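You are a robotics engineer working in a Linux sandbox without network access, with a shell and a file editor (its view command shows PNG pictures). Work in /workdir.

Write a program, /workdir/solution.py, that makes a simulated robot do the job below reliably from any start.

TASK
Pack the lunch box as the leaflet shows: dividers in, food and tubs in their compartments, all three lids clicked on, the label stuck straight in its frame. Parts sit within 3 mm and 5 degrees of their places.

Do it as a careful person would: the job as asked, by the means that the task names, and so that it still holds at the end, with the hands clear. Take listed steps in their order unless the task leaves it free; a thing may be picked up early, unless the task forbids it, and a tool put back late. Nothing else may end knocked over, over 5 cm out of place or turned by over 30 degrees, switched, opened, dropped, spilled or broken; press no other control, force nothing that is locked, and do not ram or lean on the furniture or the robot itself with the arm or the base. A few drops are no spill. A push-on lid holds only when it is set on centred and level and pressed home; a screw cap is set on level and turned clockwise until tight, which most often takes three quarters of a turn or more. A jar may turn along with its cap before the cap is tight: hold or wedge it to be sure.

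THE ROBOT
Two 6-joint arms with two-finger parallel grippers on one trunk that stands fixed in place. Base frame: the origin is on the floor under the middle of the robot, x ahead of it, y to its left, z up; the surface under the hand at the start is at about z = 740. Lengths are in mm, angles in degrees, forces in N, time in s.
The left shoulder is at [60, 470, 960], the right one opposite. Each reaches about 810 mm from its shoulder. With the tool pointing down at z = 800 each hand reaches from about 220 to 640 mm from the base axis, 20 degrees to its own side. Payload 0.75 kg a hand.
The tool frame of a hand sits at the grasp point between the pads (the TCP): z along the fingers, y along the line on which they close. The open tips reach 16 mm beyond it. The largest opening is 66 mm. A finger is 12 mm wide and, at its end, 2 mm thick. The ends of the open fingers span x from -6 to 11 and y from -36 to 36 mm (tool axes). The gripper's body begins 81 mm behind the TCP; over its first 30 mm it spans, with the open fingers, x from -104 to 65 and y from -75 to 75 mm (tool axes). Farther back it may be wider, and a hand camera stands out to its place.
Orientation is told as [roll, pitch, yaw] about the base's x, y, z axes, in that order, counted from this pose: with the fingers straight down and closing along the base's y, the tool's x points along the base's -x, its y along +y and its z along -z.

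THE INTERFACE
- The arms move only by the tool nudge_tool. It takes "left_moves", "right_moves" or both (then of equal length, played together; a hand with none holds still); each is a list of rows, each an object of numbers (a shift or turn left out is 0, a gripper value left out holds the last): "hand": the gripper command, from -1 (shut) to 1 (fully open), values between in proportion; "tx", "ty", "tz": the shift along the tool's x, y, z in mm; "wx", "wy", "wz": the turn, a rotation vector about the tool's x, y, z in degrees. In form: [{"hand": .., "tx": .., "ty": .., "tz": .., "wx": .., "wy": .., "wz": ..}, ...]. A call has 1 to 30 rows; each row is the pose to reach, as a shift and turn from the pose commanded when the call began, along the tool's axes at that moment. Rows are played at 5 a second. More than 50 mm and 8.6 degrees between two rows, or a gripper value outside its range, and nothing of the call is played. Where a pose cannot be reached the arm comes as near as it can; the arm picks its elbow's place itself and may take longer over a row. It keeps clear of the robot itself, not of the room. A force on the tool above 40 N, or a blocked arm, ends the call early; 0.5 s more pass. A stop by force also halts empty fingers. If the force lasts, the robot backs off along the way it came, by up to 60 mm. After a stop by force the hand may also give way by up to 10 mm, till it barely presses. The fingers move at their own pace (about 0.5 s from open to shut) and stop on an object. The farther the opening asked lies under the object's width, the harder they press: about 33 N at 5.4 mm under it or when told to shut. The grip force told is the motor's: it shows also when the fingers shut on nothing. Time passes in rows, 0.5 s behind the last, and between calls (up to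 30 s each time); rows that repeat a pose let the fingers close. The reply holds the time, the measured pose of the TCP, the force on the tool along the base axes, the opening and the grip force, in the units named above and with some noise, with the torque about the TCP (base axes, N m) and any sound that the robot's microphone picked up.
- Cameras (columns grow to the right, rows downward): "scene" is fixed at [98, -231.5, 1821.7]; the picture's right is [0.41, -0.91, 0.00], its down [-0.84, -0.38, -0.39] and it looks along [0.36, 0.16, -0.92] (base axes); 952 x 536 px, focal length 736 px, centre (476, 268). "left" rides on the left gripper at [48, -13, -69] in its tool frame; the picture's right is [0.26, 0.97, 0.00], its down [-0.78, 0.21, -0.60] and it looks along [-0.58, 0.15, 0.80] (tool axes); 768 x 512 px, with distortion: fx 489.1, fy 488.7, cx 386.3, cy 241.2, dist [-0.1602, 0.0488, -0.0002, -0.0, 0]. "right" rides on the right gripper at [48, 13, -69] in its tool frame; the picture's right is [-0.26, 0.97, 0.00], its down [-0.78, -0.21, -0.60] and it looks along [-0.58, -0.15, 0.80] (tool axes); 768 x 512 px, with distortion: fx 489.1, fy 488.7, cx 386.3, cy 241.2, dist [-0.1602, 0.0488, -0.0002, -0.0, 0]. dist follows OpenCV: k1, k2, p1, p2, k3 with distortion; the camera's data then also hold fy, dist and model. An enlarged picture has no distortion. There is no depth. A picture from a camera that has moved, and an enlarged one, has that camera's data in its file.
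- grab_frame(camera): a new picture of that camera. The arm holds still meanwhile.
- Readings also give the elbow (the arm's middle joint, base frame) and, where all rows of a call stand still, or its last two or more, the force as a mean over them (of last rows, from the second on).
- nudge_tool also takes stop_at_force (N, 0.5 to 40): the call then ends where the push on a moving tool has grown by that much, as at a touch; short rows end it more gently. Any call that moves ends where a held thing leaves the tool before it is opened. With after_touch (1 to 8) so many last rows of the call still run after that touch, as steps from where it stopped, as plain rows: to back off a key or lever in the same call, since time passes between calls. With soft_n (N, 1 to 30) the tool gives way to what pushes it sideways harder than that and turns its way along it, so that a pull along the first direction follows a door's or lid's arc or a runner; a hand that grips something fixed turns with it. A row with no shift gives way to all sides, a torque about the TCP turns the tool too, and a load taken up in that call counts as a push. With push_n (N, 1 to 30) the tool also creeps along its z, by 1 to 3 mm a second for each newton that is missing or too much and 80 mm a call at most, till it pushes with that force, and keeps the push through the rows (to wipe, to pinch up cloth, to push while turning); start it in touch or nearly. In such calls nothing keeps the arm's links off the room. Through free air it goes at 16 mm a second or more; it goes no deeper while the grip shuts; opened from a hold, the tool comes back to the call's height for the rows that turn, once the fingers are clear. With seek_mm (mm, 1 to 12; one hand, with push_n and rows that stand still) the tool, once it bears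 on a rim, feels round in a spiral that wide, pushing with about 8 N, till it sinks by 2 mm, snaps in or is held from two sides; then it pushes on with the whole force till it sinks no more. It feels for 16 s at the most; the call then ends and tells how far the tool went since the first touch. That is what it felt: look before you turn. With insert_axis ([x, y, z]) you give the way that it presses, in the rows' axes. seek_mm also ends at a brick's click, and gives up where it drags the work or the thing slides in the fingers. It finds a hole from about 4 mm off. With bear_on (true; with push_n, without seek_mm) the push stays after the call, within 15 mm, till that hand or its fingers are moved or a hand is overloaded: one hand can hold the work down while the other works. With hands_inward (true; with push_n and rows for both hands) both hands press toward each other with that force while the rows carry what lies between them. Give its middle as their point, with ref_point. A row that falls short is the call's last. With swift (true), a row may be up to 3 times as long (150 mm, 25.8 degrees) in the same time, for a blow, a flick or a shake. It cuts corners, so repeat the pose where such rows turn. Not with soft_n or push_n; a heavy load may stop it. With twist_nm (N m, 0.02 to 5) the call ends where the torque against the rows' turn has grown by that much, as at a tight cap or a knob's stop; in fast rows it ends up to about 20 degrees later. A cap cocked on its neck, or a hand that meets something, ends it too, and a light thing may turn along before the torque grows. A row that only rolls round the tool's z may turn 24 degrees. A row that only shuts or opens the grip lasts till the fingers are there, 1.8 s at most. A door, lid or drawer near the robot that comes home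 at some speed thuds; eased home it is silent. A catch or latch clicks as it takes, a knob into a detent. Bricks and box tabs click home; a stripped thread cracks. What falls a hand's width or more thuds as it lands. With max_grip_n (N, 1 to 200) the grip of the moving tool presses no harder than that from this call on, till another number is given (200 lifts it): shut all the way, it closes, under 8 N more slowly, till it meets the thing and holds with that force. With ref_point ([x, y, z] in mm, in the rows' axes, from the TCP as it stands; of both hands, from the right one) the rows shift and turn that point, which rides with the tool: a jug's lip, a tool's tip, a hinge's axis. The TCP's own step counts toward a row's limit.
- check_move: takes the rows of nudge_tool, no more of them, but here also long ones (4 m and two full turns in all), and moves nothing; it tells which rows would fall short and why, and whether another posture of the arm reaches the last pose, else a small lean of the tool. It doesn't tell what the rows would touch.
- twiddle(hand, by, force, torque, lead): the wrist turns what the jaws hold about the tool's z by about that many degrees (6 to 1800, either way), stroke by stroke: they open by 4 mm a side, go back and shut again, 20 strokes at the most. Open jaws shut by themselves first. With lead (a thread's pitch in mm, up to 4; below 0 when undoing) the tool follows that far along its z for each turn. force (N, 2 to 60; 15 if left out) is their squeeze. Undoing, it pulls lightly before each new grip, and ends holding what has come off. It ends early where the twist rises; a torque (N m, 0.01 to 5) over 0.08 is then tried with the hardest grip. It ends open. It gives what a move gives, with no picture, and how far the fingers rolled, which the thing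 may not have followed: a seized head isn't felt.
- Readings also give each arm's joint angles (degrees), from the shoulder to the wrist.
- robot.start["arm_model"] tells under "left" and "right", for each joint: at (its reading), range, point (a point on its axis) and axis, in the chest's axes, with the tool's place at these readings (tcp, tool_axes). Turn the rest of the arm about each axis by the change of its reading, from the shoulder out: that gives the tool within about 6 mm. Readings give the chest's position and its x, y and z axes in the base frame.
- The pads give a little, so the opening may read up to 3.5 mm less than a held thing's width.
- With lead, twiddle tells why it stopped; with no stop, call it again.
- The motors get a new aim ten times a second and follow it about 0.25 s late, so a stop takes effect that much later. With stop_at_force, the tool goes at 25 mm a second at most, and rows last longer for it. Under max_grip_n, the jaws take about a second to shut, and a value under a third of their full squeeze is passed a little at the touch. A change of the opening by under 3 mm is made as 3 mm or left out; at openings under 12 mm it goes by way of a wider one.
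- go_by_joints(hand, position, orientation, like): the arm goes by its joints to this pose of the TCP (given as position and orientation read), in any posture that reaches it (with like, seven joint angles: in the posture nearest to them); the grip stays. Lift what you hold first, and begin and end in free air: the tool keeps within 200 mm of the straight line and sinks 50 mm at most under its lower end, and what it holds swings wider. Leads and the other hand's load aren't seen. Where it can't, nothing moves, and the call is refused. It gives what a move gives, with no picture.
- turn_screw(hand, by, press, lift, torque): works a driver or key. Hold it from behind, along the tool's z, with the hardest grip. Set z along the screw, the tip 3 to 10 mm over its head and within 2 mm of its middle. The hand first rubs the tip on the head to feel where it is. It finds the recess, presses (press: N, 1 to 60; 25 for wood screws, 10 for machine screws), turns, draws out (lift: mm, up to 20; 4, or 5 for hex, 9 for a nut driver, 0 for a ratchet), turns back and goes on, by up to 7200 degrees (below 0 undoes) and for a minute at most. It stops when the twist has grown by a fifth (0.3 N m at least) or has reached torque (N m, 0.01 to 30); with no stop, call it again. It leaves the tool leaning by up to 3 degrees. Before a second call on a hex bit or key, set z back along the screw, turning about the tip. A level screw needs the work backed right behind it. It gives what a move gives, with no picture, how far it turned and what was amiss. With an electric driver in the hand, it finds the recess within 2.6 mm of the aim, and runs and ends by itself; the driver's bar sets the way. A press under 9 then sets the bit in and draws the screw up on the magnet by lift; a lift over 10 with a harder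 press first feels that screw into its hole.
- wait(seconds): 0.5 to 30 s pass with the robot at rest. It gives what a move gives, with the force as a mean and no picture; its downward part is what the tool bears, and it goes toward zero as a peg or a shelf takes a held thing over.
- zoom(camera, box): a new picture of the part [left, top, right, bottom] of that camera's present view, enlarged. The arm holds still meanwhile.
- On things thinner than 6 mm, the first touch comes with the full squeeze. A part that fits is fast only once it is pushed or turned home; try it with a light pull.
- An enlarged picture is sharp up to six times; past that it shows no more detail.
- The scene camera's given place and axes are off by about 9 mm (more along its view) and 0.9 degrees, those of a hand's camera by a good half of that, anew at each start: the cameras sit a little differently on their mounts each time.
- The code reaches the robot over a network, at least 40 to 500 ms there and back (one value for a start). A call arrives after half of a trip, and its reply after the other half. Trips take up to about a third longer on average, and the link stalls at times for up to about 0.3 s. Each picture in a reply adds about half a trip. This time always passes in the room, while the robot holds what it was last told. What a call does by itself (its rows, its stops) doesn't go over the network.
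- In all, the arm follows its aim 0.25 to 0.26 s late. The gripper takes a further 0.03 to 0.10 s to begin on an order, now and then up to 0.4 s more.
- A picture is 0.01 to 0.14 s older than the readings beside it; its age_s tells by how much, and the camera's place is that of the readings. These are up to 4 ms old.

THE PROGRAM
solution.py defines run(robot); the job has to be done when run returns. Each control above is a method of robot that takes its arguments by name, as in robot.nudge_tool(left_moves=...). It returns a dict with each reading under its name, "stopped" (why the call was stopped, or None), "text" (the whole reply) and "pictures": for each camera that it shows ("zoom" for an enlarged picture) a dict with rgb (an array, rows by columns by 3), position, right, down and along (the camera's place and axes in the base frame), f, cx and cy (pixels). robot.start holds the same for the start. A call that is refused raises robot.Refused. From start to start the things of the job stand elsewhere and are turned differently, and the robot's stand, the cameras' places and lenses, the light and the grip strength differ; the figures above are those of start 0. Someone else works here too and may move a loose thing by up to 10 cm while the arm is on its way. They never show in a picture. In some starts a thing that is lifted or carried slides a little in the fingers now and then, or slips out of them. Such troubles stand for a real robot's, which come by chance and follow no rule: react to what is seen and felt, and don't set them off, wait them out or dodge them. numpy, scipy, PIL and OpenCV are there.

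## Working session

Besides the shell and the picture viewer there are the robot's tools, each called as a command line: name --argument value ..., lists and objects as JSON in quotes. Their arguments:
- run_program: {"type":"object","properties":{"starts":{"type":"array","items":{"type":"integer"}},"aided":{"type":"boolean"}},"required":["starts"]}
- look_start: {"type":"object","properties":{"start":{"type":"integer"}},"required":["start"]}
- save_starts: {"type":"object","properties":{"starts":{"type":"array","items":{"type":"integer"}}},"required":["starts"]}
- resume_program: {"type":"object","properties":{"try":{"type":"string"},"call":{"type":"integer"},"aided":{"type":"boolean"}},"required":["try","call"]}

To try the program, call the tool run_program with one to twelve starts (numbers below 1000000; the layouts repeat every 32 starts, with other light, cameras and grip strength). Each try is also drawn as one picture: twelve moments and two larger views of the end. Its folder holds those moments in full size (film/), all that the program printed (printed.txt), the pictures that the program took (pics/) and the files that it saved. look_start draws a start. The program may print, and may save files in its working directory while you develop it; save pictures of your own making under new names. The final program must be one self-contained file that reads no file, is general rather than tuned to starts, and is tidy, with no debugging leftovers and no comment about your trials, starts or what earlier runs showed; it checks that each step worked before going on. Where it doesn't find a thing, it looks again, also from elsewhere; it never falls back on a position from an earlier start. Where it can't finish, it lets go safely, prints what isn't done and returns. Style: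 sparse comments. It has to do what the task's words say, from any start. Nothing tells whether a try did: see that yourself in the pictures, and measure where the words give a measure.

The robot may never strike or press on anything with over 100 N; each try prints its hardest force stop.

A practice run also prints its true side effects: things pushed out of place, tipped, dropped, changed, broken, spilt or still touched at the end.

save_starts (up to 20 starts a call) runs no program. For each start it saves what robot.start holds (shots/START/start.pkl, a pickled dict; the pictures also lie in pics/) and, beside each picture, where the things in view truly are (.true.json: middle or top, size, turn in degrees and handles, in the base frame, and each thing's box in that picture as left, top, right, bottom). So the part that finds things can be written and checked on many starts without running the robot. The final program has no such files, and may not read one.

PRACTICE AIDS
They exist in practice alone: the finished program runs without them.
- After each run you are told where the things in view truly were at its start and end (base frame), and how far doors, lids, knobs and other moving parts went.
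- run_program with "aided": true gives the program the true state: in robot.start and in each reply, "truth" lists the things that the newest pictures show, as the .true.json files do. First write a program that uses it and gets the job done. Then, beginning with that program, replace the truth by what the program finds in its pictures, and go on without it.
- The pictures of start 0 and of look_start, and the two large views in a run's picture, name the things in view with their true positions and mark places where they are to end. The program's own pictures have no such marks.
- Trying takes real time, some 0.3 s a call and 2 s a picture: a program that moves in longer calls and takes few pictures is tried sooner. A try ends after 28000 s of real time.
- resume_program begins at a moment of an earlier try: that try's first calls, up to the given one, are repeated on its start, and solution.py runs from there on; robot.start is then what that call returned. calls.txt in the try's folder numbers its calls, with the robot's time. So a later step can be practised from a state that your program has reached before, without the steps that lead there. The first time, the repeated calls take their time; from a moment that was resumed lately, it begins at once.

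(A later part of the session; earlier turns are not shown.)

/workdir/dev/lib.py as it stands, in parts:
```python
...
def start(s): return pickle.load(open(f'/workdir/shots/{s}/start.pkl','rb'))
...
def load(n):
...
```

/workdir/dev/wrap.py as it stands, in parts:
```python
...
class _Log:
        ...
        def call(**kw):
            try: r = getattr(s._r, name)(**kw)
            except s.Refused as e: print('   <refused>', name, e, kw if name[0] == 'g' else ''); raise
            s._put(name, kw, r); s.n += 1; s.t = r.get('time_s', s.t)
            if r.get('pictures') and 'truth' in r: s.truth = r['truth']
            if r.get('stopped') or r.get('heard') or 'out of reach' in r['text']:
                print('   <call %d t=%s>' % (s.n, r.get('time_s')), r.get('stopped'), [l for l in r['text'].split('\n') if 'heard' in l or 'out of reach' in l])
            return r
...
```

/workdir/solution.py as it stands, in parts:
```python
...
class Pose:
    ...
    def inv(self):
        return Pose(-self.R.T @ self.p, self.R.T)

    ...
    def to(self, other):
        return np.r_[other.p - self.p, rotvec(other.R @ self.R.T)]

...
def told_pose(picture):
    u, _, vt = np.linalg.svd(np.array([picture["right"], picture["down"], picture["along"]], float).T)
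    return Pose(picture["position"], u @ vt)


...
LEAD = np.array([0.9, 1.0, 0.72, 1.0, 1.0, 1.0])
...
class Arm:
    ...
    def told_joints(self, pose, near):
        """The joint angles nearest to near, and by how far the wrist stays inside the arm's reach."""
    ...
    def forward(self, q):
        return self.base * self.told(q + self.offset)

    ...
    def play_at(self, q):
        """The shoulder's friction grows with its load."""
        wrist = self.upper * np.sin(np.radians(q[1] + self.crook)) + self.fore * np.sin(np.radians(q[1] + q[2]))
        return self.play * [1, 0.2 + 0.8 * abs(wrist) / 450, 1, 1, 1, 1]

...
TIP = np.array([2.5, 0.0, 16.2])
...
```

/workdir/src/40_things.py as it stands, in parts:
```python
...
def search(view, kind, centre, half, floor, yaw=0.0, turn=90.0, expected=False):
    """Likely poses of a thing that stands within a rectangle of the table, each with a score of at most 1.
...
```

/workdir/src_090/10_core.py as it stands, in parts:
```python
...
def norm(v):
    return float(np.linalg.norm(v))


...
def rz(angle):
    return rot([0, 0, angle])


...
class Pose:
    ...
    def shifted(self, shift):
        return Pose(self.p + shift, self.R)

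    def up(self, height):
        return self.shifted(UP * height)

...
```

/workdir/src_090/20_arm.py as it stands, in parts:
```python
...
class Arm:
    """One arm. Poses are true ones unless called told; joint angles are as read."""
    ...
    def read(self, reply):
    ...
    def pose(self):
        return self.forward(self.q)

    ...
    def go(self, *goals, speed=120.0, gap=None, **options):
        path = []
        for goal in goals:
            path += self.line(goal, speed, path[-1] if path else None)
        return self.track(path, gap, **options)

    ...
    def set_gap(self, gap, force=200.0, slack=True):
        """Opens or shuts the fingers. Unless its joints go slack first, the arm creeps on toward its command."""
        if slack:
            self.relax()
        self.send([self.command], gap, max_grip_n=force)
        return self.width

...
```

```bash
cd /workdir && cat > dev/mine_label.py <<'E'
import glob,re,numpy as np
num=r'-?\d+\.?\d*(?:e-?\d+)?'
rows=[]
for f in sorted(glob.glob('/workdir/runs/0[6-9]*/dev.txt')):
    t=open(f).read()
    if 'DONE' not in t: continue
    B=[l for l in t.split('\n') if ' band [' in l]; P=[l for l in t.split('\n') if 'label plan' in l]
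    if len(B)<4 or not P: continue
    def parse(l):
        m=re.search(r'\[(\d+)\] +band \[([^\]]*)\] (%s) tilt (%s)'%(num,num),l); tr=re.findall(r'\(\[([^\]]*)\], (%s), (%s)\)'%(num,num),l)
        return int(m[1]),np.array(m[2].split(),float),float(m[3]),float(m[4]),tr
    a,b,c=map(parse,B[-3:])
    if b[0]-a[0]!=4: continue
    steep=int(re.findall(r'\d+',P[-1])[-1])
    z=a[4][0][0].split(',')[2] if a[4] else 'nan'
    rows.append((f.split('/')[-2],steep,a[1][:2],b[1][:2]-a[1][:2],c[1][:2]-b[1][:2],c[1][:2],a[3],float(z),a[4][0][2] if a[4] else '',len(B)))
print(len(rows)); D=np.array([r[3] for r in rows]); print('release shift mean',D.mean(0),'sd',D.std(0)); F=np.array([r[5] for r in rows]); print('final',F.mean(0),F.std(0),np.sort(np.linalg.norm(F,axis=1))[-8:])
for r in sorted(rows,key=lambda r:-r[3][1])[:14]+sorted(rows,key=lambda r:r[3][1])[:8]: print(r[0],r[1],'held',r[2].round(1),'shift',r[3].round(1),'rub',r[4].round(1),'tilt',r[6],'z',r[7],r[8],r[9])
for s in sorted(set(r[1] for r in rows)):
    d=np.array([r[3][1] for r in rows if r[1]==s]); print(s,len(d),d.mean().round(2),d.std().round(2),d.min().round(1),d.max().round(1))
E
python3 dev/mine_label.py
cat > dev/mine_roll.py <<'E'
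import glob,re,numpy as np,sys
name=sys.argv[1]; rows=[]; runs=0
for f in sorted(glob.glob('/workdir/runs/0[7-9]*/dev.txt')):
    L=open(f).read().split('\n'); runs+=any('DONE' in l for l in L)
    idx=[i for i,l in enumerate(L) if re.search(r'^\[\d+\] [a-z ]+ (left|right) (boxed|relay)',l)]
    for i,j in zip(idx,idx[1:]+[len(L)]):
        if name+' ' not in L[i][:30]: continue
        seg=L[i:j]; k=next((n for n,l in enumerate(seg) if ' grip [' in l or 'mishap' in l),len(seg))
        regrip=any(' trim [' in l for l in seg[:k])
        g=next((l for l in seg if ' grip [' in l),None); low=[l for l in seg[:k] if ' lower [' in l]
        vec=lambda l:np.array(re.search(r'\] +\w+ \[([^\]]*)\]',l)[1].split(),float); call=lambda l:int(l[1:l.index(']')])
        mis=[l.split('mishap')[1].strip() for l in seg if 'mishap' in l]
        before=[l for l in L[max(0,i-30):i] if 'lies '+name in l]; after=[l for l in seg if 'lies '+name in l]
        d=lambda ls:np.linalg.norm(np.array(re.search(r'(?:True|False) \[([^\]]*)\]',ls[-1])[1].split(),float)) if ls else np.nan
        rows.append(dict(f=f.split('/')[-2],call=call(L[i]),regrip=regrip,side=L[i].split()[-1] and re.search('left|right',L[i])[0],boxed='boxed' in L[i],cost=float(re.search(r'cost (\S+)',L[i])[1]),lean=re.search(r'lean (\S+)',L[i])[1],
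            low=vec(low[-1])[:3] if low else None,g=vec(g)[:3] if g else None,w=float(re.search(r'width (\S+)',g)[1]) if g else np.nan,n=call(g)-call(low[-1]) if g and low else -1,mis=mis,before=d(before),after=d(after)))
print(runs,'runs',len(rows),'moves;',sum(r['regrip'] for r in rows),'regrips')
first=[r['after'] for r in rows if not r['regrip'] and r['boxed']]; print('first placing error pct',np.nanpercentile(first,[25,50,75,90,97]).round(1))
R=[r for r in rows if r['regrip']]; print('after regrip',np.nanpercentile([r['after'] for r in R],[25,50,75,90,97]).round(1),'mishaps',sum(bool(r['mis']) for r in R))
print('width first',np.nanpercentile([r['w'] for r in rows if not r['regrip']],[1,10,50,90]),'regrip',np.nanpercentile([r['w'] for r in R],[1,10,50,90]))
print('before',np.nanpercentile([r['before'] for r in R],[10,25,50,75,90]).round(1))
print('grip z first',np.percentile([r['g'][2] for r in rows if not r['regrip'] and r['g'] is not None],[1,10,50,90,99]),'regrip',np.percentile([r['g'][2] for r in R if r['g'] is not None],[1,10,50,90,99]))
print('low z regrip',np.percentile([r['low'][2] for r in R if r['low'] is not None],[1,10,50,75,90,99]))
for r in R:
    if r['mis'] or r['n']>12 or r['w']<float(sys.argv[2]) or r['low'][2]>1.8: print(r['f'],r['call'],r['side'],r['cost'],r['lean'],'low',r['low'],'grip',r['g'],r['w'],r['n'],'%.1f>%.1f'%(r['before'],r['after']),[m[-22:] for m in r['mis']])
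E
python3 dev/mine_roll.py "rice roll" 29.5
```

```text
73
release shift mean [ 0.07712329 -0.17534247] sd [0.26514137 0.34004465]
final [0.39424658 0.05808219] [0.71774937 0.64593069] [1.68157664 1.78675684 1.84699756 1.89380569 1.90779978 1.91230228
 1.98579959 2.07781135]
076_start174 55 held [-1.2  0.4] shift [0.1 0.5] rub [-0.2 -0.3] tilt 0.0 z 803.0 2 5
093_start358 75 held [1.1 0.8] shift [-0.   0.4] rub [ 0.1 -0.3] tilt 0.0 z 805.0 0 5
076_start203 65 held [0.2 1.4] shift [0.3 0.3] rub [-0.2  0.2] tilt 1.0 z 804.0 0 5
076_start170 75 held [0.9 0. ] shift [-0.1  0.3] rub [ 0.4 -0.2] tilt 0.0 z 805.0 0 6
073_start115 60 held [ 1.1 -0.5] shift [0.3 0.3] rub [0.6 0. ] tilt 0.0 z 803.0 0 8
076_start115 60 held [1.  0.4] shift [0.4 0.2] rub [0.6 0. ] tilt 1.0 z 803.0 0 7
073_start153 60 held [-0.4  2. ] shift [0.5 0.2] rub [-0.1 -0.3] tilt 1.0 z 804.0 5 6
075_start168 55 held [0.1 0.5] shift [-0.   0.2] rub [ 0.3 -0.2] tilt 1.0 z 804.0 2 6
073_start150 60 held [1.  1.1] shift [-0.3  0.2] rub [ 0.1 -0.5] tilt 0.0 z 803.0 0 5
075_start160 60 held [ 1.1 -0. ] shift [-0.1  0.2] rub [ 0.1 -0.2] tilt 0.0 z 803.0 0 5
076_start171 65 held [0.1 0. ] shift [0.1 0.1] rub [-0.  -0.2] tilt 4.0 z 805.0 2 5
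076_start176 55 held [0.7 0.1] shift [-0.1  0.1] rub [-0.4 -0.4] tilt 0.0 z 804.0 5 6
093_start350 65 held [ 0.6 -0.2] shift [0.1 0.1] rub [ 0.  -0.3] tilt 0.0 z 805.0 7 10
093_start355 60 held [ 1.1 -0.3] shift [0.1 0.1] rub [ 0.  -0.2] tilt 0.0 z 803.0 0 5
072_start200 55 held [0.5 1.6] shift [-0.4 -1.7] rub [ 0.4 -0.2] tilt 2.0 z 803.0 0 7
072_start212 60 held [0.6 0.6] shift [ 0.1 -0.8] rub [-0.2 -0. ] tilt 3.0 z 804.0 0 5
074_start115 60 held [0.4 0.6] shift [ 0.2 -0.7] rub [0.7 0. ] tilt 3.0 z 805.0 2 8
073_start152 60 held [-1.4  0.5] shift [ 0.3 -0.7] rub [ 0.1 -0.4] tilt 2.0 z 805.0 6 6
076_start177 60 held [0.5 1.1] shift [ 0.4 -0.7] rub [-0.4 -0.2] tilt 4.0 z 804.0 4 5
090_start338 60 held [1.2 1. ] shift [ 0.1 -0.6] rub [-0.1 -0.3] tilt 3.0 z 804.0 1 7
093_start353 65 held [0.5 0.2] shift [-0.3 -0.6] rub [-0.2 -0.3] tilt 1.0 z 805.0 3 12
090_start333 70 held [-0.  0.] shift [ 0.2 -0.6] rub [-0.1 -0.1] tilt 2.0 z 805.0 1 9
55 8 -0.17 0.63 -1.7 0.5
60 35 -0.22 0.3 -0.8 0.3
65 9 -0.08 0.26 -0.6 0.3
70 6 -0.28 0.21 -0.6 0.1
75 15 -0.1 0.25 -0.5 0.4
81 runs 196 moves; 30 regrips
first placing error pct [0.7 1.  1.5 1.9 2.4]
after regrip [0.5 0.8 1.6 2.5 4.5] mishaps 5
width first [29.62 30.1  32.2  33.4 ] regrip [29.   29.52 30.8  32.8 ]
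before [1.8 1.9 2.1 2.6 3.3]
grip z first [-2.848 -1.57  -0.13   1.78   3.712] regrip [-1.4116 -1.016  -0.16    1.038   2.1052]
low z regrip [-2.0088 -1.436  -0.285   0.41    5.146   5.3126]
072_start134 575 right 6.2 0 low [-0.12 -0.39  0.6 ] grip [-0.11 -0.79  0.5 ] 29.0 2 1.9>0.9 []
075_start164 610 right 5.8 0 low [0.35 0.64 0.04] grip [-0.21 -0.33  0.46] 29.4 2 2.0>0.5 []
075_start166 475 right 5.0 0 low [ 0.13 -0.11 -0.25] grip [ 0.52  0.2  -0.15] 29.0 2 1.9>0.7 []
075_start167 459 left 5.6 0 low [-1.53 -4.89  5.14] grip None nan -1 2.2>4.4 ['ething on its way down']
080_start417 477 right 5.7 0 low [1.61 2.52 5.2 ] grip None nan -1 1.8>1.7 ['ething on its way down']
093_start349 460 right 5.8 0 low [-0.94  0.41 -0.13] grip [-0.59  0.5   0.49] 32.3 15 2.6>0.6 []
093_start356 485 right 5.6 0 low [0.6  1.43 4.98] grip None nan -1 2.1>2.7 ['ething on its way down']
093_start356 495 right 6.5 0 low [0.74 1.76 5.27] grip None nan -1 2.7>2.4 ['ething on its way down']
093_start356 504 right 6.2 0 low [0.5  2.05 5.33] grip None nan -1 2.4>1.9 ['ething on its way down']
```

save_starts --starts '[441,439]'

```text
shots/441: start.pkl, pics/000_scene.true.json, pics/000_right.true.json, pics/000_left.true.json
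shots/439: start.pkl, pics/000_scene.true.json, pics/000_right.true.json, pics/000_left.true.json
```

```bash
cd /workdir && cat dev/build.sh dev/x_common.py dev/x_all.py; python3 dev/mine_roll.py "chicken bite" 27 | cut -c1-170; python3 dev/mine_roll.py "croquette" 38 | cut -c1-170;  python3 dev/mine_roll.py "rib" 31 | cut -c1-170; python3 dev/mine_roll.py "radish tub" 44 | cut -c1-170; python3 dev/mine_roll.py "sauce tub" 44 | cut -c1-170
```

```text
#!/bin/bash
# build.sh final | build.sh [-r RUN CALL] [extra dev files]
cd /workdir
if [ "$1" = final ]; then cat src/*.py | grep -v -E '^\s*(dbg|checkpoint)\(' > solution.py
else
  cat src/*.py > solution.py
  if [ "$1" = -r ]; then
    python3 -c "
import glob,base64,zlib
f=glob.glob('runs/$2*/cp_$3.pkl')[0]
print('\n_CALL=$3\n_STATE=%r'%base64.b64encode(zlib.compress(open(f,'rb').read())).decode())" >> solution.py || exit 1
    shift 3
  fi
  cat "$@" dev/wrap.py >> solution.py
fi
python3 -m py_compile solution.py


def boot(robot):
    c = restored()
    if c:
        for a in c.arms:
            a.read(robot.start)
            if not hasattr(a, 'calibrated'): a.calibrated = a.offset
        for t in c.things + [c.box]:
            t.tries = 0
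            for k, v in vars(Thing(LUNCH_BOX)).items():
                if not hasattr(t, k): setattr(t, k, v)
    else:
        c = Job(robot, leaflet()); c.calibrate(); dbg('box', c.box.pose.p, c.box.pose.yaw, truth_of('cream lunch'), [a.white for a in c.arms], c.scene_white)
        c.survey()
        for t in c.things:
            dbg('SURVEY', t.kind.name, t.pose.p, '%.0f' % t.pose.yaw, [x for x in sorted(robot.start.get('truth') or [], key=lambda x: norm(x['centre'][:2] - t.pose.p[:2]))[:1] for x in [(x['name'], t.pose.p[:2] - x['centre'][:2])]])
    return c


def run(robot):
    c = boot(robot)
    try:
        contents = [t for t in c.things if t.kind not in (TUB_LID, BIG_LID, LABEL)]
        if c.box.kind is LUNCH_BOX:
            c.pack(contents)
            for tub in c.of_kind(RADISH, SAUCE): c.cap(tub, contents)
            c.make_room(contents); c.close()
        c.stick()
        print('DONE')
    except (Failed, robot.Refused) as reason:
        print('FAILED', reason); _tb.print_exc(file=_sys.stdout); c.let_go()
81 runs 519 moves; 112 regrips
first placing error pct [0.8 1.4 1.9 2.6 3.4]
after regrip [  0.8   1.3   2.  110.1 110.2] mishaps 17
width first [29.4 30.1 31.7 33.5] regrip [ 0.    0.33 31.   33.1 ]
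before [  1.8   2.    2.4   3.5 110.1]
grip z first [-2.7518 -1.71   -0.61    0.39    1.8432] regrip [-1.8214 -1.009  -0.24    0.605   1.0513]
low z regrip [-1.0767 -0.889  -0.105   0.2375  0.678   1.608 ]
073_start262 430 right 14.4 23 low [ 0.76 -1.19 -0.3 ] grip [-0.03 -1.93 -1.  ] 30.4 15 2.2>1.9 []
086_start421 351 right 25.3 10 low [-0.29  0.31  1.63] grip [2.27 1.85 1.75] 0.0 7 111.2>110.2 ['issed the chicken bite']
086_start421 372 right 9.5 24 low [-0.82 -1.15 -1.05] grip [ 1.34  0.79 -0.23] 0.6 3 110.2>110.2 ['issed the chicken bite']
086_start421 390 right 9.5 24 low [ 0.02 -0.64  0.32] grip [0.18 0.45 0.9 ] 0.0 2 110.2>110.2 ['issed the chicken bite']
086_start421 408 right 9.5 24 low [2.33 0.76 1.28] grip [ 1.36 -0.02 -0.67] 0.0 4 110.2>110.2 ['issed the chicken bite']
086_start421 428 right 9.5 24 low [-0.65  0.17  0.16] grip [-0.5  -1.22  0.13] 0.0 5 110.2>110.2 ['issed the chicken bite']
086_start421 450 right 9.5 24 low [-0.25  0.26  0.34] grip [0.42 1.06 0.44] 0.0 2 110.2>110.2 ['issed the chicken bite']
086_start421 467 right 9.5 24 low [ 0.17 -1.09 -0.9 ] grip [-0.05  0.95  0.7 ] 0.0 4 110.2>110.1 ['issed the chicken bite']
086_start421 485 right 9.5 24 low [ 1.28 -0.06  0.53] grip [-0.46  0.48 -1.58] 0.0 4 110.1>110.1 ['issed the chicken bite']
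086_start421 503 right 9.5 24 low [ 0.71 -0.97 -0.5 ] grip [-0.91 -0.93 -1.85] 0.0 6 110.1>110.1 ['issed the chicken bite']
086_start421 525 right 9.5 24 low [1.3  0.42 0.26] grip [-0.02  0.56  0.33] 0.6 4 110.1>110.1 ['issed the chicken bite']
086_start421 545 right 9.5 24 low [0.83 1.06 0.1 ] grip [-0.74 -0.19 -0.04] 0.0 5 110.1>110.1 ['issed the chicken bite']
086_start421 567 right 9.5 24 low [ 2.39 -0.02  1.43] grip [ 1.88  0.49 -0.24] 0.3 3 110.1>110.1 ['issed the chicken bite']
086_start421 587 right 9.5 24 low [1.46 0.11 0.31] grip [-0.46  1.39 -1.01] 0.8 3 110.1>110.1 ['issed the chicken bite']
086_start421 607 right 9.5 24 low [ 1.45  0.29 -0.11] grip [ 0.71  1.35 -0.14] 0.0 3 110.1>110.1 ['issed the chicken bite']
086_start421 627 right 9.5 24 low [ 0.61 -0.43  0.66] grip [ 0.61 -0.32  0.37] 0.6 2 110.1>110.1 ['issed the chicken bite']
086_start421 645 right 9.5 24 low [-0.42 -0.57 -0.56] grip [-0.01 -0.75 -0.44] 0.0 2 110.1>110.1 ['issed the chicken bite']
089_start421 361 right 16.8 5 low [0.79 1.08 0.2 ] grip [ 0.39  0.28 -1.59] 30.2 4 111.4>5.3 ['icken bite slipped out']
090_start331 404 right 5.5 0 low [2.03 0.54 1.81] grip [-0.59 -0.93 -0.87] 31.6 3 2.2>0.5 []
81 runs 154 moves; 21 regrips
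first placing error pct [0.7 1.1 1.6 2.2 2.7]
after regrip [1.2 1.5 1.7 2.2 2.7] mishaps 0
width first [42.  42.6 42.9 43.4] regrip [42.02 42.2  42.8  42.9 ]
before [1.8 2.  2.2 2.7 2.9]
grip z first [-4.0128 -1.842  -0.5     0.559   1.8272] regrip [-1.534 -1.04  -0.03   0.77   1.988]
low z regrip [-1.834 -0.36   0.08   0.36   0.54   1.698]
090_start330 207 left 11.6 0 low [ 1.12 -0.46  1.96] grip [ 0.51 -0.56 -0.03] 42.8 3 2.0>1.5 []
093_start352 210 right 14.3 0 low [-0.96 -0.23 -0.36] grip [0.99 2.01 2.06] 42.4 21 1.9>1.4 []
81 runs 154 moves; 29 regrips
first placing error pct [0.8 1.3 2.  2.6 3.9]
after regrip [0.7 1.3 1.5 1.7 2.3] mishaps 0
width first [35.6 35.9 36.1 36.7] regrip [35.756 35.98  36.3   36.6  ]
before [1.8 2.  2.5 3.1 4.2]
grip z first [-2.874 -1.95  -0.55   0.29   2.35 ] regrip [-2.4772 -1.634  -0.48    0.432   0.67  ]
low z regrip [-1.7512 -0.996   0.11    0.45    0.712   1.0076]
81 runs 141 moves; 9 regrips
first placing error pct [0.6 1.  1.4 1.6 2.4]
after regrip [0.6 0.9 1.4 2.1 2.3] mishaps 0
width first [47.  47.2 47.9 48.6] regrip [48.4 48.4 48.6 48.8]
before [1.7 2.  2.2 2.5 2.7]
grip z first [-3.34 -1.43 -0.15  2.33  3.56] regrip [-0.6236 -0.386   0.25    1.134   2.0124]
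low z regrip [-3.5412 -1.302  -0.35    0.35    0.626   0.7196]
81 runs 143 moves; 9 regrips
first placing error pct [0.5 0.8 1.2 1.6 2.2]
after regrip [0.9 1.1 1.3 1.9 2. ] mishaps 0
width first [45.866 46.5   47.45  47.9  ] regrip [47.608 47.68  48.1   48.22 ]
before [1.8 1.9 2.1 2.2 2.7]
grip z first [-4.6027 -1.734  -0.23    1.76    3.0145] regrip [-0.6768 -0.108   0.25    0.758   1.0028]
low z regrip [-0.9432 -0.792  -0.26    0.37    0.476   0.8576]
```

```bash
cd /workdir && python3 - <<'E'
import pickle
st=pickle.load(open('shots/441/start.pkl','rb'))
open('dev/x_model441.py','w').write('\n_MODEL=%r\n_PICS=%r\n'%(st['arm_model'],{s:{k:(v.tolist() if hasattr(v,'tolist') else v) for k,v in st['pictures'][s].items() if k!='rgb'} for s in('left','right')}))
E
cat > dev/x_rel.py <<'E'

def dbg(*a): pass
def show(robot, arm, tag):
    r = robot.grab_frame(camera='right')
    t = [(x['name'][-5:], x['centre'], x['yaw'], x['tilt'], x.get('foot_top_z')) for x in r.get('truth', []) if 'label' in x['name'] or 'cream' in x['name']]
    print(tag, np.round(arm.pose(TIP), 1), arm.width, arm.reply['right_ft_force'], t)
    return r

def run(robot):
    robot.start['arm_model'] = _MODEL
    robot.start['pictures'] = dict(_PICS, **robot.start['pictures'])
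    arm = Arm(robot, 'right')
    print(np.round(arm.pose.R, 2), 'steep', np.degrees(np.arcsin(-arm.pose.R[2, 2])))
    show(robot, arm, 'held')
    tool, R = arm.pose, rz(-84)
    arm.set_gap(8, slack=False)
    show(robot, arm, 'open')
    away = tool.shifted(R @ [0, -9, 0]) * Pose([0, 0, -12])
    arm.go(away, speed=15)
    show(robot, arm, 'away')
    arm.go(away.up(20), speed=20)
    show(robot, arm, 'up')
E
cat src/10_core.py src/20_arm.py > /tmp/head.py; cat src/*.py dev/x_model441.py dev/x_rel.py > solution.py; python3 -m py_compile solution.py
```

```text
(no output)
```

resume_program --try "runs/095_start441" --call 822 --aided true

```text
start 441: the program ran to its end; ended at 1804 s after 7 calls; force stops 0; side effects: none; picture: runs/098_start441/film.png
truly, at the start (base frame, mm): cream lunch box middle [363.0, -167.0, 765.0], turned -86.0 degrees; long divider middle [605.0, -147.0, 766.0], turned -90.0 degrees; short divider middle [535.0, -147.0, 766.0], turned -90.0 degrees; short divider middle [570.0, -147.0, 766.0], turned -90.0 degrees; small croquette middle [344.0, 322.0, 759.0], turned -86.0 degrees; glazed rib middle [351.0, 223.0, 758.0], turned -86.0 degrees; rice roll slice middle [357.0, 128.0, 755.0], turned -86.0 degrees; rice roll slice middle [281.0, 123.0, 755.0], turned -86.0 degrees; chicken bite middle [266.0, 322.0, 758.0], turned -86.0 degrees; chicken bite middle [270.0, 255.0, 758.0], turned -86.0 degrees; chicken bite middle [275.0, 188.0, 758.0], turned -86.0 degrees; radish tub middle [512.0, 168.0, 755.0], turned 120.0 degrees; sauce tub middle [526.0, 297.0, 755.0], turned -53.0 degrees; lunch box label middle [493.0, -463.0, 815.0], turned -56.0 degrees; round tub lid middle [527.0, 24.0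, 745.0], turned -175.0 degrees; round tub lid middle [655.0, 223.0, 745.0], turned 94.0 degrees
truly, at the end (base frame, mm): cream lunch box middle [362.0, -159.0, 765.0], turned -84.0 degrees; long divider middle [362.0, -159.0, 764.0], turned -84.0 degrees; short divider middle [367.0, -199.0, 764.0], turned -174.0 degrees; short divider middle [358.0, -119.0, 764.0], turned 6.0 degrees; small croquette middle [397.0, -74.0, 759.0], turned -85.0 degrees; glazed rib middle [406.0, -153.0, 758.0], turned -84.0 degrees; rice roll slice middle [290.0, -86.0, 755.0], turned -112.0 degrees; chicken bite middle [432.0, -253.0, 758.0], turned -142.0 degrees; chicken bite middle [394.0, -238.0, 758.0], turned -127.0 degrees; chicken bite middle [429.0, -214.0, 758.0], turned -92.0 degrees; radish tub middle [319.0, -164.0, 759.0], turned 81.0 degrees; sauce tub middle [327.0, -242.0, 759.0], turned -122.0 degrees; lunch box label middle [362.0, -159.0, 794.0], turned -84.0 degrees; round tub lid middle [319.0, -164.0, 773.0], turned 145.0 degrees; round tub lid middle [327.0, -242.0, 773.0], turned 25.0 degrees; lunch box lid middle [362.0, -159.0, 796.0], turned 96.0 degrees
[[ 0.08 -0.85  0.52]
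 [-1.   -0.07  0.03]
 [ 0.01 -0.52 -0.85]] steep 58.69483341815036
held [ 348.6 -158.8  810.4] 0.0 [1.8, 1.8, 1.4] [('h box', [362.0, -159.0, 765.0], -84.0, 0, [740.0, 790.0]), ('label', [368.0, -159.0, 804.0], -84.0, 1, [793.0, 814.0])]
open [ 348.2 -158.9  810.1] 8.1 [1.0, 1.0, 1.7] [('h box', [362.0, -159.0, 765.0], -84.0, 0, [740.0, 790.0]), ('label', [366.0, -159.0, 803.0], -84.0, 3, [793.0, 812.0])]
away [ 331.  -162.1  815.9] 8.1 [3.6, 5.4, -2.6] [('h box', [362.0, -159.0, 765.0], -84.0, 0, [740.0, 790.0]), ('label', [362.0, -159.0, 794.0], -84.0, 0, [793.0, 794.0])]
up [ 330.4 -162.4  836.6] 8.1 [0.1, -1.2, -4.2] [('h box', [362.0, -159.0, 765.0], -84.0, 0, [740.0, 790.0]), ('label', [362.0, -159.0, 794.0], -84.0, 0, [793.0, 794.0])]
```

```bash
cd /workdir && cat > dev/x_rel.py <<'E'

def dbg(*a): pass
def show(robot, arm, tag):
    r = robot.grab_frame(camera='right')
    t = [(x['name'][-5:], x['centre'], x['yaw'], x['tilt'], x.get('foot_top_z')) for x in r.get('truth', []) if 'label' in x['name'] or 'cream' in x['name']]
    print(tag, np.round(arm.pose(TIP), 1), arm.width, arm.reply['right_ft_force'], t)
    return r

def run(robot):
    robot.start['arm_model'] = _MODEL
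    robot.start['pictures'] = dict(_PICS, **robot.start['pictures'])
    arm = Arm(robot, 'right')
    tool, R = arm.pose, rz(-84)
    for y in (1.5, 3, 5, 2, 0, -3):
        arm.go(tool.shifted(R @ [0, y, 0]), speed=15, free=False)
        show(robot, arm, 'y%g' % y)
E
cat src/*.py dev/x_model441.py dev/x_rel.py > solution.py; python3 -m py_compile solution.py; python3 - <<'E'
import json,numpy as np
for n in ('880','882','886'):
    p=json.load(open('/workdir/runs/095_start441/pics/%s_right.json'%n)); print(n,p['position'],p['along'])
import glob
for f in sorted(glob.glob('/workdir/runs/098_start441/pics/*.json')):
    p=json.load(open(f)); print(f[-14:],p['position'],p['along'])
E
```

```text
880 [300.6, -208.9, 893.1] [0.4955, 0.6151, -0.6134]
882 [296.8, -207.6, 876.7] [0.5002, 0.6121, -0.6125]
886 [281.5, -210.1, 908.3] [0.507, 0.6154, -0.6034]
883_right.json [296.9, -207.9, 876.8] [0.5002, 0.6122, -0.6124]
884_right.json [296.8, -207.9, 876.6] [0.4998, 0.6121, -0.6128]
886_right.json [296.4, -208.0, 876.4] [0.5002, 0.6118, -0.6128]
888_right.json [279.6, -210.5, 883.0] [0.497, 0.6054, -0.6217]
890_right.json [278.8, -210.8, 903.5] [0.4984, 0.6076, -0.6184]
```

resume_program --try "runs/095_start441" --call 822 --aided true

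```text
start 441: the program ran to its end; ended at 1807 s after 12 calls; force stops 0; side effects: lb label is still touched; picture: runs/099_start441/film.png
truly, at the start (base frame, mm): cream lunch box middle [363.0, -167.0, 765.0], turned -86.0 degrees; long divider middle [605.0, -147.0, 766.0], turned -90.0 degrees; short divider middle [535.0, -147.0, 766.0], turned -90.0 degrees; short divider middle [570.0, -147.0, 766.0], turned -90.0 degrees; small croquette middle [344.0, 322.0, 759.0], turned -86.0 degrees; glazed rib middle [351.0, 223.0, 758.0], turned -86.0 degrees; rice roll slice middle [357.0, 128.0, 755.0], turned -86.0 degrees; rice roll slice middle [281.0, 123.0, 755.0], turned -86.0 degrees; chicken bite middle [266.0, 322.0, 758.0], turned -86.0 degrees; chicken bite middle [270.0, 255.0, 758.0], turned -86.0 degrees; chicken bite middle [275.0, 188.0, 758.0], turned -86.0 degrees; radish tub middle [512.0, 168.0, 755.0], turned 120.0 degrees; sauce tub middle [526.0, 297.0, 755.0], turned -53.0 degrees; lunch box label middle [493.0, -463.0, 815.0], turned -56.0 degrees; round tub lid middle [527.0, 24.0, 745.0], turned -175.0 degrees; round tub lid middle [655.0, 223.0, 745.0], turned 94.0 degrees
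truly, at the end (base frame, mm): cream lunch box middle [359.0, -161.0, 765.0], turned -85.0 degrees; long divider middle [359.0, -161.0, 764.0], turned -84.0 degrees; short divider middle [364.0, -201.0, 764.0], turned -175.0 degrees; short divider middle [356.0, -121.0, 764.0], turned 6.0 degrees; small croquette middle [394.0, -76.0, 759.0], turned -85.0 degrees; glazed rib middle [403.0, -155.0, 758.0], turned -84.0 degrees; chicken bite middle [428.0, -255.0, 758.0], turned -142.0 degrees; chicken bite middle [391.0, -240.0, 758.0], turned -127.0 degrees; chicken bite middle [426.0, -216.0, 758.0], turned -93.0 degrees; radish tub middle [316.0, -166.0, 759.0], turned 81.0 degrees; sauce tub middle [324.0, -244.0, 759.0], turned -122.0 degrees; lunch box label middle [365.0, -161.0, 803.0], turned -84.0 degrees; round tub lid middle [316.0, -166.0, 773.0], turned 145.0 degrees; round tub lid middle [324.0, -244.0, 773.0], turned 25.0 degrees; lunch box lid middle [359.0, -161.0, 796.0], turned 96.0 degrees; divider rest middle [569.0, -147.0, 750.0], turned -91.0 degrees
y1.5 [ 348.8 -158.3  809.2] 0.0 [-2.9, -2.5, 7.6] [('h box', [362.0, -159.0, 765.0], -84.0, 0, [740.0, 790.0]), ('label', [368.0, -159.0, 803.0], -84.0, 0, [793.0, 814.0])]
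y3 [ 349.  -158.2  809.2] 0.0 [-3.9, -2.2, 7.8] [('h box', [362.0, -159.0, 765.0], -84.0, 0, [740.0, 790.0]), ('label', [368.0, -159.0, 803.0], -84.0, 0, [793.0, 814.0])]
y5 [ 349.  -158.2  809.2] 0.0 [-5.4, -6.5, 7.0] [('h box', [363.0, -159.0, 765.0], -84.0, 0, [740.0, 790.0]), ('label', [368.0, -159.0, 803.0], -84.0, 0, [793.0, 814.0])]
y2 [ 349.5 -158.1  808.4] 0.0 [0.7, 4.0, 0.6] [('h box', [363.0, -159.0, 765.0], -84.0, 0, [740.0, 790.0]), ('label', [368.0, -158.0, 803.0], -84.0, 0, [793.0, 814.0])]
y0 [ 347.6 -159.9  808.8] 0.0 [4.9, 5.1, -3.0] [('h box', [361.0, -161.0, 765.0], -84.0, 0, [740.0, 790.0]), ('label', [367.0, -160.0, 803.0], -84.0, 0, [793.0, 814.0])]
y-3 [ 346.2 -160.3  808.6] 0.0 [6.0, 4.0, -1.3] [('h box', [359.0, -161.0, 765.0], -85.0, 0, [740.0, 790.0]), ('label', [365.0, -161.0, 803.0], -84.0, 0, [793.0, 814.0])]
```

```bash
cd /workdir && cat > dev/x_rel.py <<'E'

def dbg(*a): pass
def show(robot, arm, tag):
    r = robot.grab_frame(camera='right')
    t = [(x['name'][-5:], x['centre'], x['yaw'], x['tilt'], x.get('foot_top_z')) for x in r.get('truth', []) if 'label' in x['name'] or 'cream' in x['name']]
    print(tag, np.round(arm.pose(TIP), 1), r['pictures']['right']['position'], arm.width, arm.reply['right_ft_force'], t)
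    return r

def run(robot):
    robot.start['arm_model'] = _MODEL
    robot.start['pictures'] = dict(_PICS, **robot.start['pictures'])
    arm = Arm(robot, 'right')
    tool, R = arm.pose.shifted([2.7, 0.7, 4.8]), rz(-84)
    import time; time.sleep(1.0)
    arm.set_gap(8, slack=False)
    away = tool.shifted(R @ [0, -9, 0]) * Pose([0, 0, -12])
    arm.go(away, speed=15)
    show(robot, arm, 'away')
    arm.go(away.up(20), speed=20)
    show(robot, arm, 'up')
E
cat src/*.py dev/x_model441.py dev/x_rel.py > solution.py; python3 -m py_compile solution.py; python3 - <<'E'
import cv2,numpy as np
fs=['runs/095_start441/pics/882_right.png','runs/098_start441/pics/883_right.png','runs/098_start441/pics/886_right.png','runs/098_start441/pics/888_right.png','runs/098_start441/pics/890_right.png','runs/095_start441/pics/886_right.png']
T=[]
for f in fs:
    im=cv2.imread('/workdir/'+f)[:260,200:620]; im=cv2.resize(im,None,fx=1.3,fy=1.3,interpolation=cv2.INTER_CUBIC); cv2.putText(im,f[5:8]+' '+f[-13:],(2,330),0,0.5,(0,255,0),1); T.append(im)
cv2.imwrite('/workdir/v/a.png',np.vstack([np.hstack(T[:3]),np.hstack(T[3:])]))
E
```

```text
(no output)
```

resume_program --try "runs/095_start441" --call 822 --aided true

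```text
start 441: the program ran to its end; ended at 1804 s after 5 calls; force stops 0; side effects: none; picture: runs/100_start441/film.png
truly, at the start (base frame, mm): cream lunch box middle [363.0, -167.0, 765.0], turned -86.0 degrees; long divider middle [605.0, -147.0, 766.0], turned -90.0 degrees; short divider middle [535.0, -147.0, 766.0], turned -90.0 degrees; short divider middle [570.0, -147.0, 766.0], turned -90.0 degrees; small croquette middle [344.0, 322.0, 759.0], turned -86.0 degrees; glazed rib middle [351.0, 223.0, 758.0], turned -86.0 degrees; rice roll slice middle [357.0, 128.0, 755.0], turned -86.0 degrees; rice roll slice middle [281.0, 123.0, 755.0], turned -86.0 degrees; chicken bite middle [266.0, 322.0, 758.0], turned -86.0 degrees; chicken bite middle [270.0, 255.0, 758.0], turned -86.0 degrees; chicken bite middle [275.0, 188.0, 758.0], turned -86.0 degrees; radish tub middle [512.0, 168.0, 755.0], turned 120.0 degrees; sauce tub middle [526.0, 297.0, 755.0], turned -53.0 degrees; lunch box label middle [493.0, -463.0, 815.0], turned -56.0 degrees; round tub lid middle [527.0, 24.0, 745.0], turned -175.0 degrees; round tub lid middle [655.0, 223.0, 745.0], turned 94.0 degrees
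truly, at the end (base frame, mm): cream lunch box middle [362.0, -159.0, 765.0], turned -84.0 degrees; long divider middle [362.0, -159.0, 764.0], turned -84.0 degrees; short divider middle [367.0, -199.0, 764.0], turned -174.0 degrees; short divider middle [358.0, -119.0, 764.0], turned 6.0 degrees; small croquette middle [397.0, -74.0, 759.0], turned -85.0 degrees; glazed rib middle [406.0, -153.0, 758.0], turned -84.0 degrees; chicken bite middle [432.0, -253.0, 758.0], turned -142.0 degrees; chicken bite middle [394.0, -238.0, 758.0], turned -127.0 degrees; chicken bite middle [429.0, -214.0, 758.0], turned -92.0 degrees; radish tub middle [319.0, -164.0, 759.0], turned 81.0 degrees; sauce tub middle [327.0, -243.0, 759.0], turned -122.0 degrees; lunch box label middle [362.0, -159.0, 793.0], turned -84.0 degrees; round tub lid middle [319.0, -164.0, 773.0], turned 145.0 degrees; round tub lid middle [327.0, -243.0, 773.0], turned 25.0 degrees; lunch box lid middle [362.0, -159.0, 796.0], turned 96.0 degrees; divider rest middle [569.0, -147.0, 750.0], turned -91.0 degrees
away [ 333.7 -162.4  820.1] [ 282.5 -210.5  887.6] 8.1 [2.2, 5.1, -4.6] [('h box', [362.0, -159.0, 765.0], -84.0, 0, [740.0, 790.0]), ('label', [362.0, -159.0, 793.0], -84.0, 0, [793.0, 794.0])]
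up [ 333.7 -161.8  841.6] [ 282.5 -210.6  909.1] 8.1 [-1.1, -0.2, -4.2] [('h box', [362.0, -159.0, 765.0], -84.0, 0, [740.0, 790.0]), ('label', [362.0, -159.0, 793.0], -84.0, 0, [793.0, 794.0])]
```

View /workdir/v/a.png

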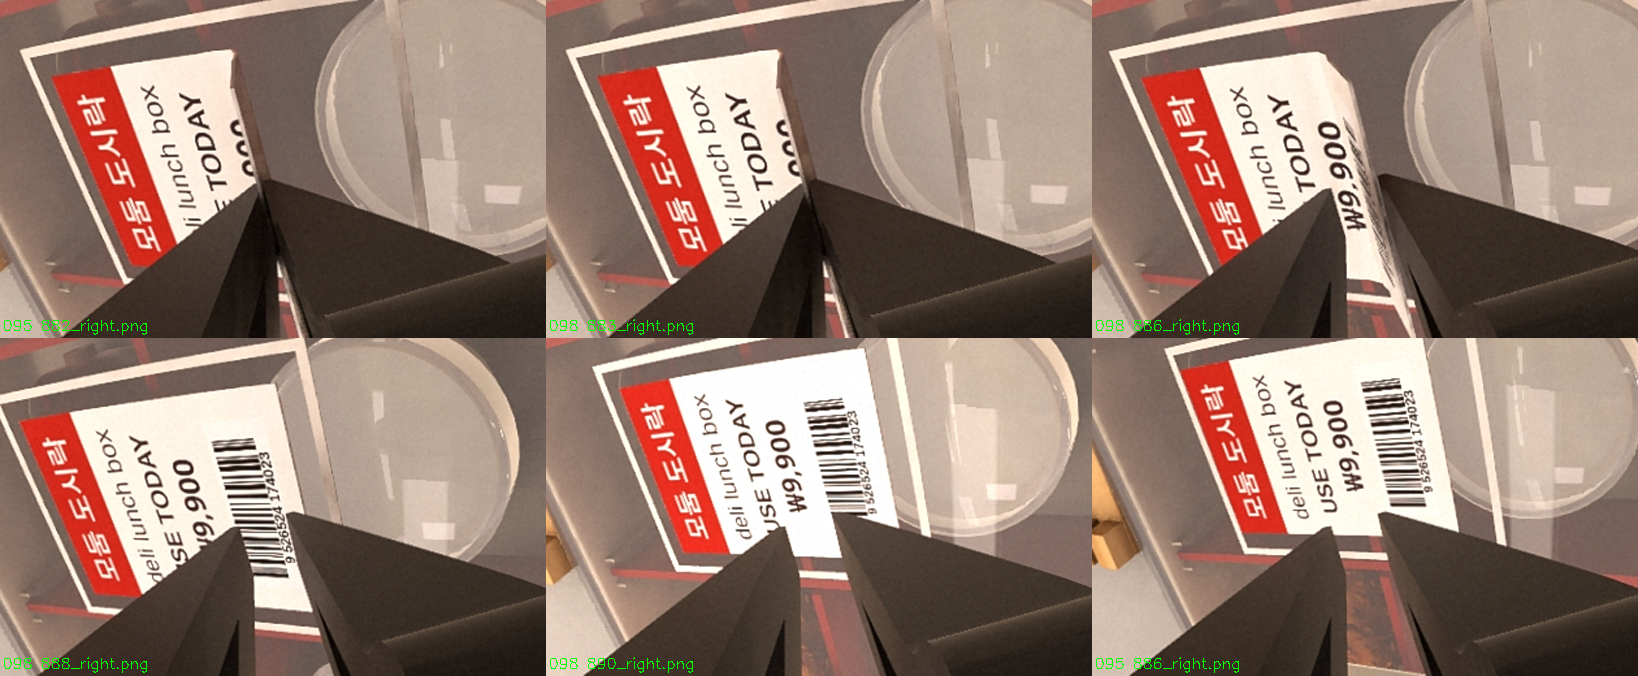

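```bash
cd /workdir && cat > dev/x_rel.py <<'E'

def dbg(*a): pass
def show(robot, arm, tag):
    r = robot.grab_frame(camera='right')
    t = [(x['name'][-5:], x['centre'], x['yaw'], x['tilt'], x.get('foot_top_z')) for x in r.get('truth', []) if 'label' in x['name'] or 'cream' in x['name']]
    print(tag, np.round(arm.pose(TIP), 1), r['pictures']['right']['position'], arm.width, arm.reply['right_ft_force'], t)
    return r

def run(robot):
    robot.start['arm_model'] = _MODEL
    robot.start['pictures'] = dict(_PICS, **robot.start['pictures'])
    arm = Arm(robot, 'right')
    R = rz(-84)
    show(robot, arm, 'held')
    for k in range(6):
        d = arm.pose.R.T @ R @ [-2.0, 0, 0.15]
        arm.read(robot.nudge_tool(right_moves=[dict(tx=d[0] * f, ty=d[1] * f, tz=d[2] * f) for f in (0.5, 1.0)]))
        show(robot, arm, 'side%d' % k)
E
cat src/*.py dev/x_model441.py dev/x_rel.py > solution.py; python3 -m py_compile solution.py
```

```text
(no output)
```

resume_program --try "runs/095_start441" --call 822 --aided true

```text
start 441: the program ran to its end; ended at 1807 s after 13 calls; force stops 0; side effects: lb label is still touched; picture: runs/101_start441/film.png
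truly, at the start (base frame, mm): cream lunch box middle [363.0, -167.0, 765.0], turned -86.0 degrees; long divider middle [605.0, -147.0, 766.0], turned -90.0 degrees; short divider middle [535.0, -147.0, 766.0], turned -90.0 degrees; short divider middle [570.0, -147.0, 766.0], turned -90.0 degrees; small croquette middle [344.0, 322.0, 759.0], turned -86.0 degrees; glazed rib middle [351.0, 223.0, 758.0], turned -86.0 degrees; rice roll slice middle [357.0, 128.0, 755.0], turned -86.0 degrees; rice roll slice middle [281.0, 123.0, 755.0], turned -86.0 degrees; chicken bite middle [266.0, 322.0, 758.0], turned -86.0 degrees; chicken bite middle [270.0, 255.0, 758.0], turned -86.0 degrees; chicken bite middle [275.0, 188.0, 758.0], turned -86.0 degrees; radish tub middle [512.0, 168.0, 755.0], turned 120.0 degrees; sauce tub middle [526.0, 297.0, 755.0], turned -53.0 degrees; lunch box label middle [493.0, -463.0, 815.0], turned -56.0 degrees; round tub lid middle [527.0, 24.0, 745.0], turned -175.0 degrees; round tub lid middle [655.0, 223.0, 745.0], turned 94.0 degrees
truly, at the end (base frame, mm): cream lunch box middle [362.0, -157.0, 765.0], turned -85.0 degrees; long divider middle [362.0, -157.0, 764.0], turned -85.0 degrees; short divider middle [366.0, -197.0, 764.0], turned -175.0 degrees; short divider middle [359.0, -117.0, 764.0], turned 5.0 degrees; small croquette middle [397.0, -72.0, 759.0], turned -86.0 degrees; glazed rib middle [406.0, -151.0, 758.0], turned -84.0 degrees; chicken bite middle [431.0, -251.0, 758.0], turned -143.0 degrees; chicken bite middle [394.0, -235.0, 758.0], turned -127.0 degrees; chicken bite middle [429.0, -212.0, 758.0], turned -93.0 degrees; radish tub middle [319.0, -161.0, 759.0], turned 81.0 degrees; sauce tub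 middle [326.0, -240.0, 759.0], turned -123.0 degrees; lunch box label middle [368.0, -156.0, 803.0], turned -85.0 degrees; round tub lid middle [319.0, -161.0, 773.0], turned 144.0 degrees; round tub lid middle [326.0, -240.0, 773.0], turned 25.0 degrees; lunch box lid middle [362.0, -157.0, 796.0], turned 95.0 degrees; divider rest middle [569.0, -147.0, 750.0], turned -91.0 degrees
held [ 348.6 -158.8  810.4] [ 296.8 -207.8  876.8] 0.0 [2.0, 1.7, 2.5] [('h box', [362.0, -159.0, 765.0], -84.0, 0, [740.0, 790.0]), ('label', [368.0, -159.0, 804.0], -84.0, 1, [793.0, 814.0])]
side0 [ 348.1 -159.   809.7] [ 296.5 -207.9  876.5] 0.0 [0.7, -3.0, 3.0] [('h box', [362.0, -159.0, 765.0], -84.0, 0, [740.0, 790.0]), ('label', [368.0, -159.0, 803.0], -84.0, 0, [793.0, 814.0])]
side1 [ 348.  -159.   809.7] [ 296.4 -207.4  876.4] 0.0 [-2.4, -5.2, 4.3] [('h box', [362.0, -159.0, 765.0], -84.0, 0, [740.0, 790.0]), ('label', [368.0, -159.0, 803.0], -84.0, 0, [793.0, 814.0])]
side2 [ 348.  -159.   809.6] [ 296.  -207.2  876.3] 0.0 [-0.2, -4.4, 2.5] [('h box', [362.0, -159.0, 765.0], -84.0, 0, [740.0, 790.0]), ('label', [367.0, -159.0, 803.0], -85.0, 0, [793.0, 814.0])]
side3 [ 348.  -158.7  809.7] [ 295.9 -206.5  876.7] 0.0 [-2.4, -7.3, 4.4] [('h box', [362.0, -159.0, 765.0], -84.0, 0, [740.0, 790.0]), ('label', [367.0, -159.0, 803.0], -85.0, 0, [793.0, 814.0])]
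side4 [ 348.3 -157.7  809.7] [ 295.6 -205.4  876.5] 0.0 [-2.3, -9.1, 4.9] [('h box', [362.0, -158.0, 765.0], -85.0, 0, [740.0, 790.0]), ('label', [368.0, -158.0, 803.0], -85.0, 0, [793.0, 814.0])]
side5 [ 348.3 -156.4  809.3] [ 295.9 -203.8  876.4] 0.0 [-2.0, -9.1, 5.6] [('h box', [362.0, -157.0, 765.0], -85.0, 0, [740.0, 790.0]), ('label', [368.0, -156.0, 803.0], -85.0, 0, [793.0, 814.0])]
```

```bash
cd /workdir && python3 - <<'E'
import json
p=json.load(open('runs/095_start441/pics/880_right.json'))
open('dev/x_rel.py','w').write('_PREV=%r\n'%p+'''
def dbg(*a): pass
def show(robot, arm, tag):
    r = robot.grab_frame(camera='right')
    t = [(x['name'][-5:], x['centre'], x['yaw'], x['tilt'], x.get('foot_top_z')) for x in r.get('truth', []) if 'label' in x['name'] or 'cream' in x['name']]
    print(tag, np.round(arm.pose(TIP), 1), r['pictures']['right']['position'], arm.width, arm.reply['right_ft_force'], t)
    return r

def run(robot):
    robot.start['arm_model'] = _MODEL
    robot.start['pictures'] = dict(_PICS, **robot.start['pictures'])
    arm = Arm(robot, 'right')
    prev = arm.told_joints(told_pose(_PREV) * arm.told_mount.inv(), arm.q)[0]
    print(np.round(arm.q - prev, 2))
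    arm.command = arm.q + np.clip((arm.q - prev) / 0.2, -1, 1) * LEAD * arm.play_at(arm.q)
    print(np.round(arm.pose.to(arm.forward(arm.command)), 1))
    tool, R = arm.pose, rz(-84)
    import time; time.sleep(0.9)
    arm.set_gap(8, slack=False)
    away = tool.shifted(R @ [0, -9, 0]) * Pose([0, 0, -12])
    arm.go(away, speed=15)
    arm.go(away.up(20), speed=20)
    show(robot, arm, 'up')
''')
E
cat src/*.py dev/x_model441.py dev/x_rel.py > solution.py; python3 -m py_compile solution.py
```

```text
(no output)
```

resume_program --try "runs/095_start441" --call 822 --aided true

```text
start 441: the program ran to its end; ended at 1803 s after 4 calls; force stops 0; side effects: none; picture: runs/102_start441/film.png
truly, at the start (base frame, mm): cream lunch box middle [363.0, -167.0, 765.0], turned -86.0 degrees; long divider middle [605.0, -147.0, 766.0], turned -90.0 degrees; short divider middle [535.0, -147.0, 766.0], turned -90.0 degrees; short divider middle [570.0, -147.0, 766.0], turned -90.0 degrees; small croquette middle [344.0, 322.0, 759.0], turned -86.0 degrees; glazed rib middle [351.0, 223.0, 758.0], turned -86.0 degrees; rice roll slice middle [357.0, 128.0, 755.0], turned -86.0 degrees; rice roll slice middle [281.0, 123.0, 755.0], turned -86.0 degrees; chicken bite middle [266.0, 322.0, 758.0], turned -86.0 degrees; chicken bite middle [270.0, 255.0, 758.0], turned -86.0 degrees; chicken bite middle [275.0, 188.0, 758.0], turned -86.0 degrees; radish tub middle [512.0, 168.0, 755.0], turned 120.0 degrees; sauce tub middle [526.0, 297.0, 755.0], turned -53.0 degrees; lunch box label middle [493.0, -463.0, 815.0], turned -56.0 degrees; round tub lid middle [527.0, 24.0, 745.0], turned -175.0 degrees; round tub lid middle [655.0,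 223.0, 745.0], turned 94.0 degrees
truly, at the end (base frame, mm): cream lunch box middle [361.0, -160.0, 765.0], turned -84.0 degrees; long divider middle [361.0, -160.0, 764.0], turned -84.0 degrees; short divider middle [366.0, -199.0, 764.0], turned -174.0 degrees; short divider middle [357.0, -119.0, 764.0], turned 6.0 degrees; small croquette middle [396.0, -74.0, 759.0], turned -85.0 degrees; glazed rib middle [405.0, -154.0, 758.0], turned -83.0 degrees; chicken bite middle [431.0, -253.0, 758.0], turned -142.0 degrees; chicken bite middle [394.0, -238.0, 758.0], turned -126.0 degrees; chicken bite middle [428.0, -214.0, 758.0], turned -92.0 degrees; radish tub middle [318.0, -164.0, 759.0], turned 82.0 degrees; sauce tub middle [326.0, -243.0, 759.0], turned -122.0 degrees; lunch box label middle [361.0, -160.0, 793.0], turned -84.0 degrees; round tub lid middle [318.0, -164.0, 773.0], turned 145.0 degrees; round tub lid middle [326.0, -243.0, 773.0], turned 25.0 degrees; lunch box lid middle [361.0, -160.0, 796.0], turned 96.0 degrees; divider rest middle [569.0, -147.0, 750.0], turned -91.0 degrees
[ 0.61  2.31  0.58 -3.28 -1.36  4.83]
[-3.2 -1.5 -5.6 -0.5  0.5  0.1]
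up [ 332.3 -162.   839.2] [ 280.7 -210.7  905.9] 8.1 [-0.2, -0.2, -5.3] [('h box', [361.0, -160.0, 765.0], -84.0, 0, [740.0, 790.0]), ('label', [361.0, -160.0, 793.0], -84.0, 0, [793.0, 794.0])]
```

```bash
cd /workdir && sed -i 's/tool, R = arm.pose, rz(-84)/tool, R = arm.pose.shifted([0.8, 0.6, 2.4]), rz(-84)/' dev/x_rel.py && cat src/*.py dev/x_model441.py dev/x_rel.py > solution.py; python3 -m py_compile solution.py
```

```text
(no output)
```

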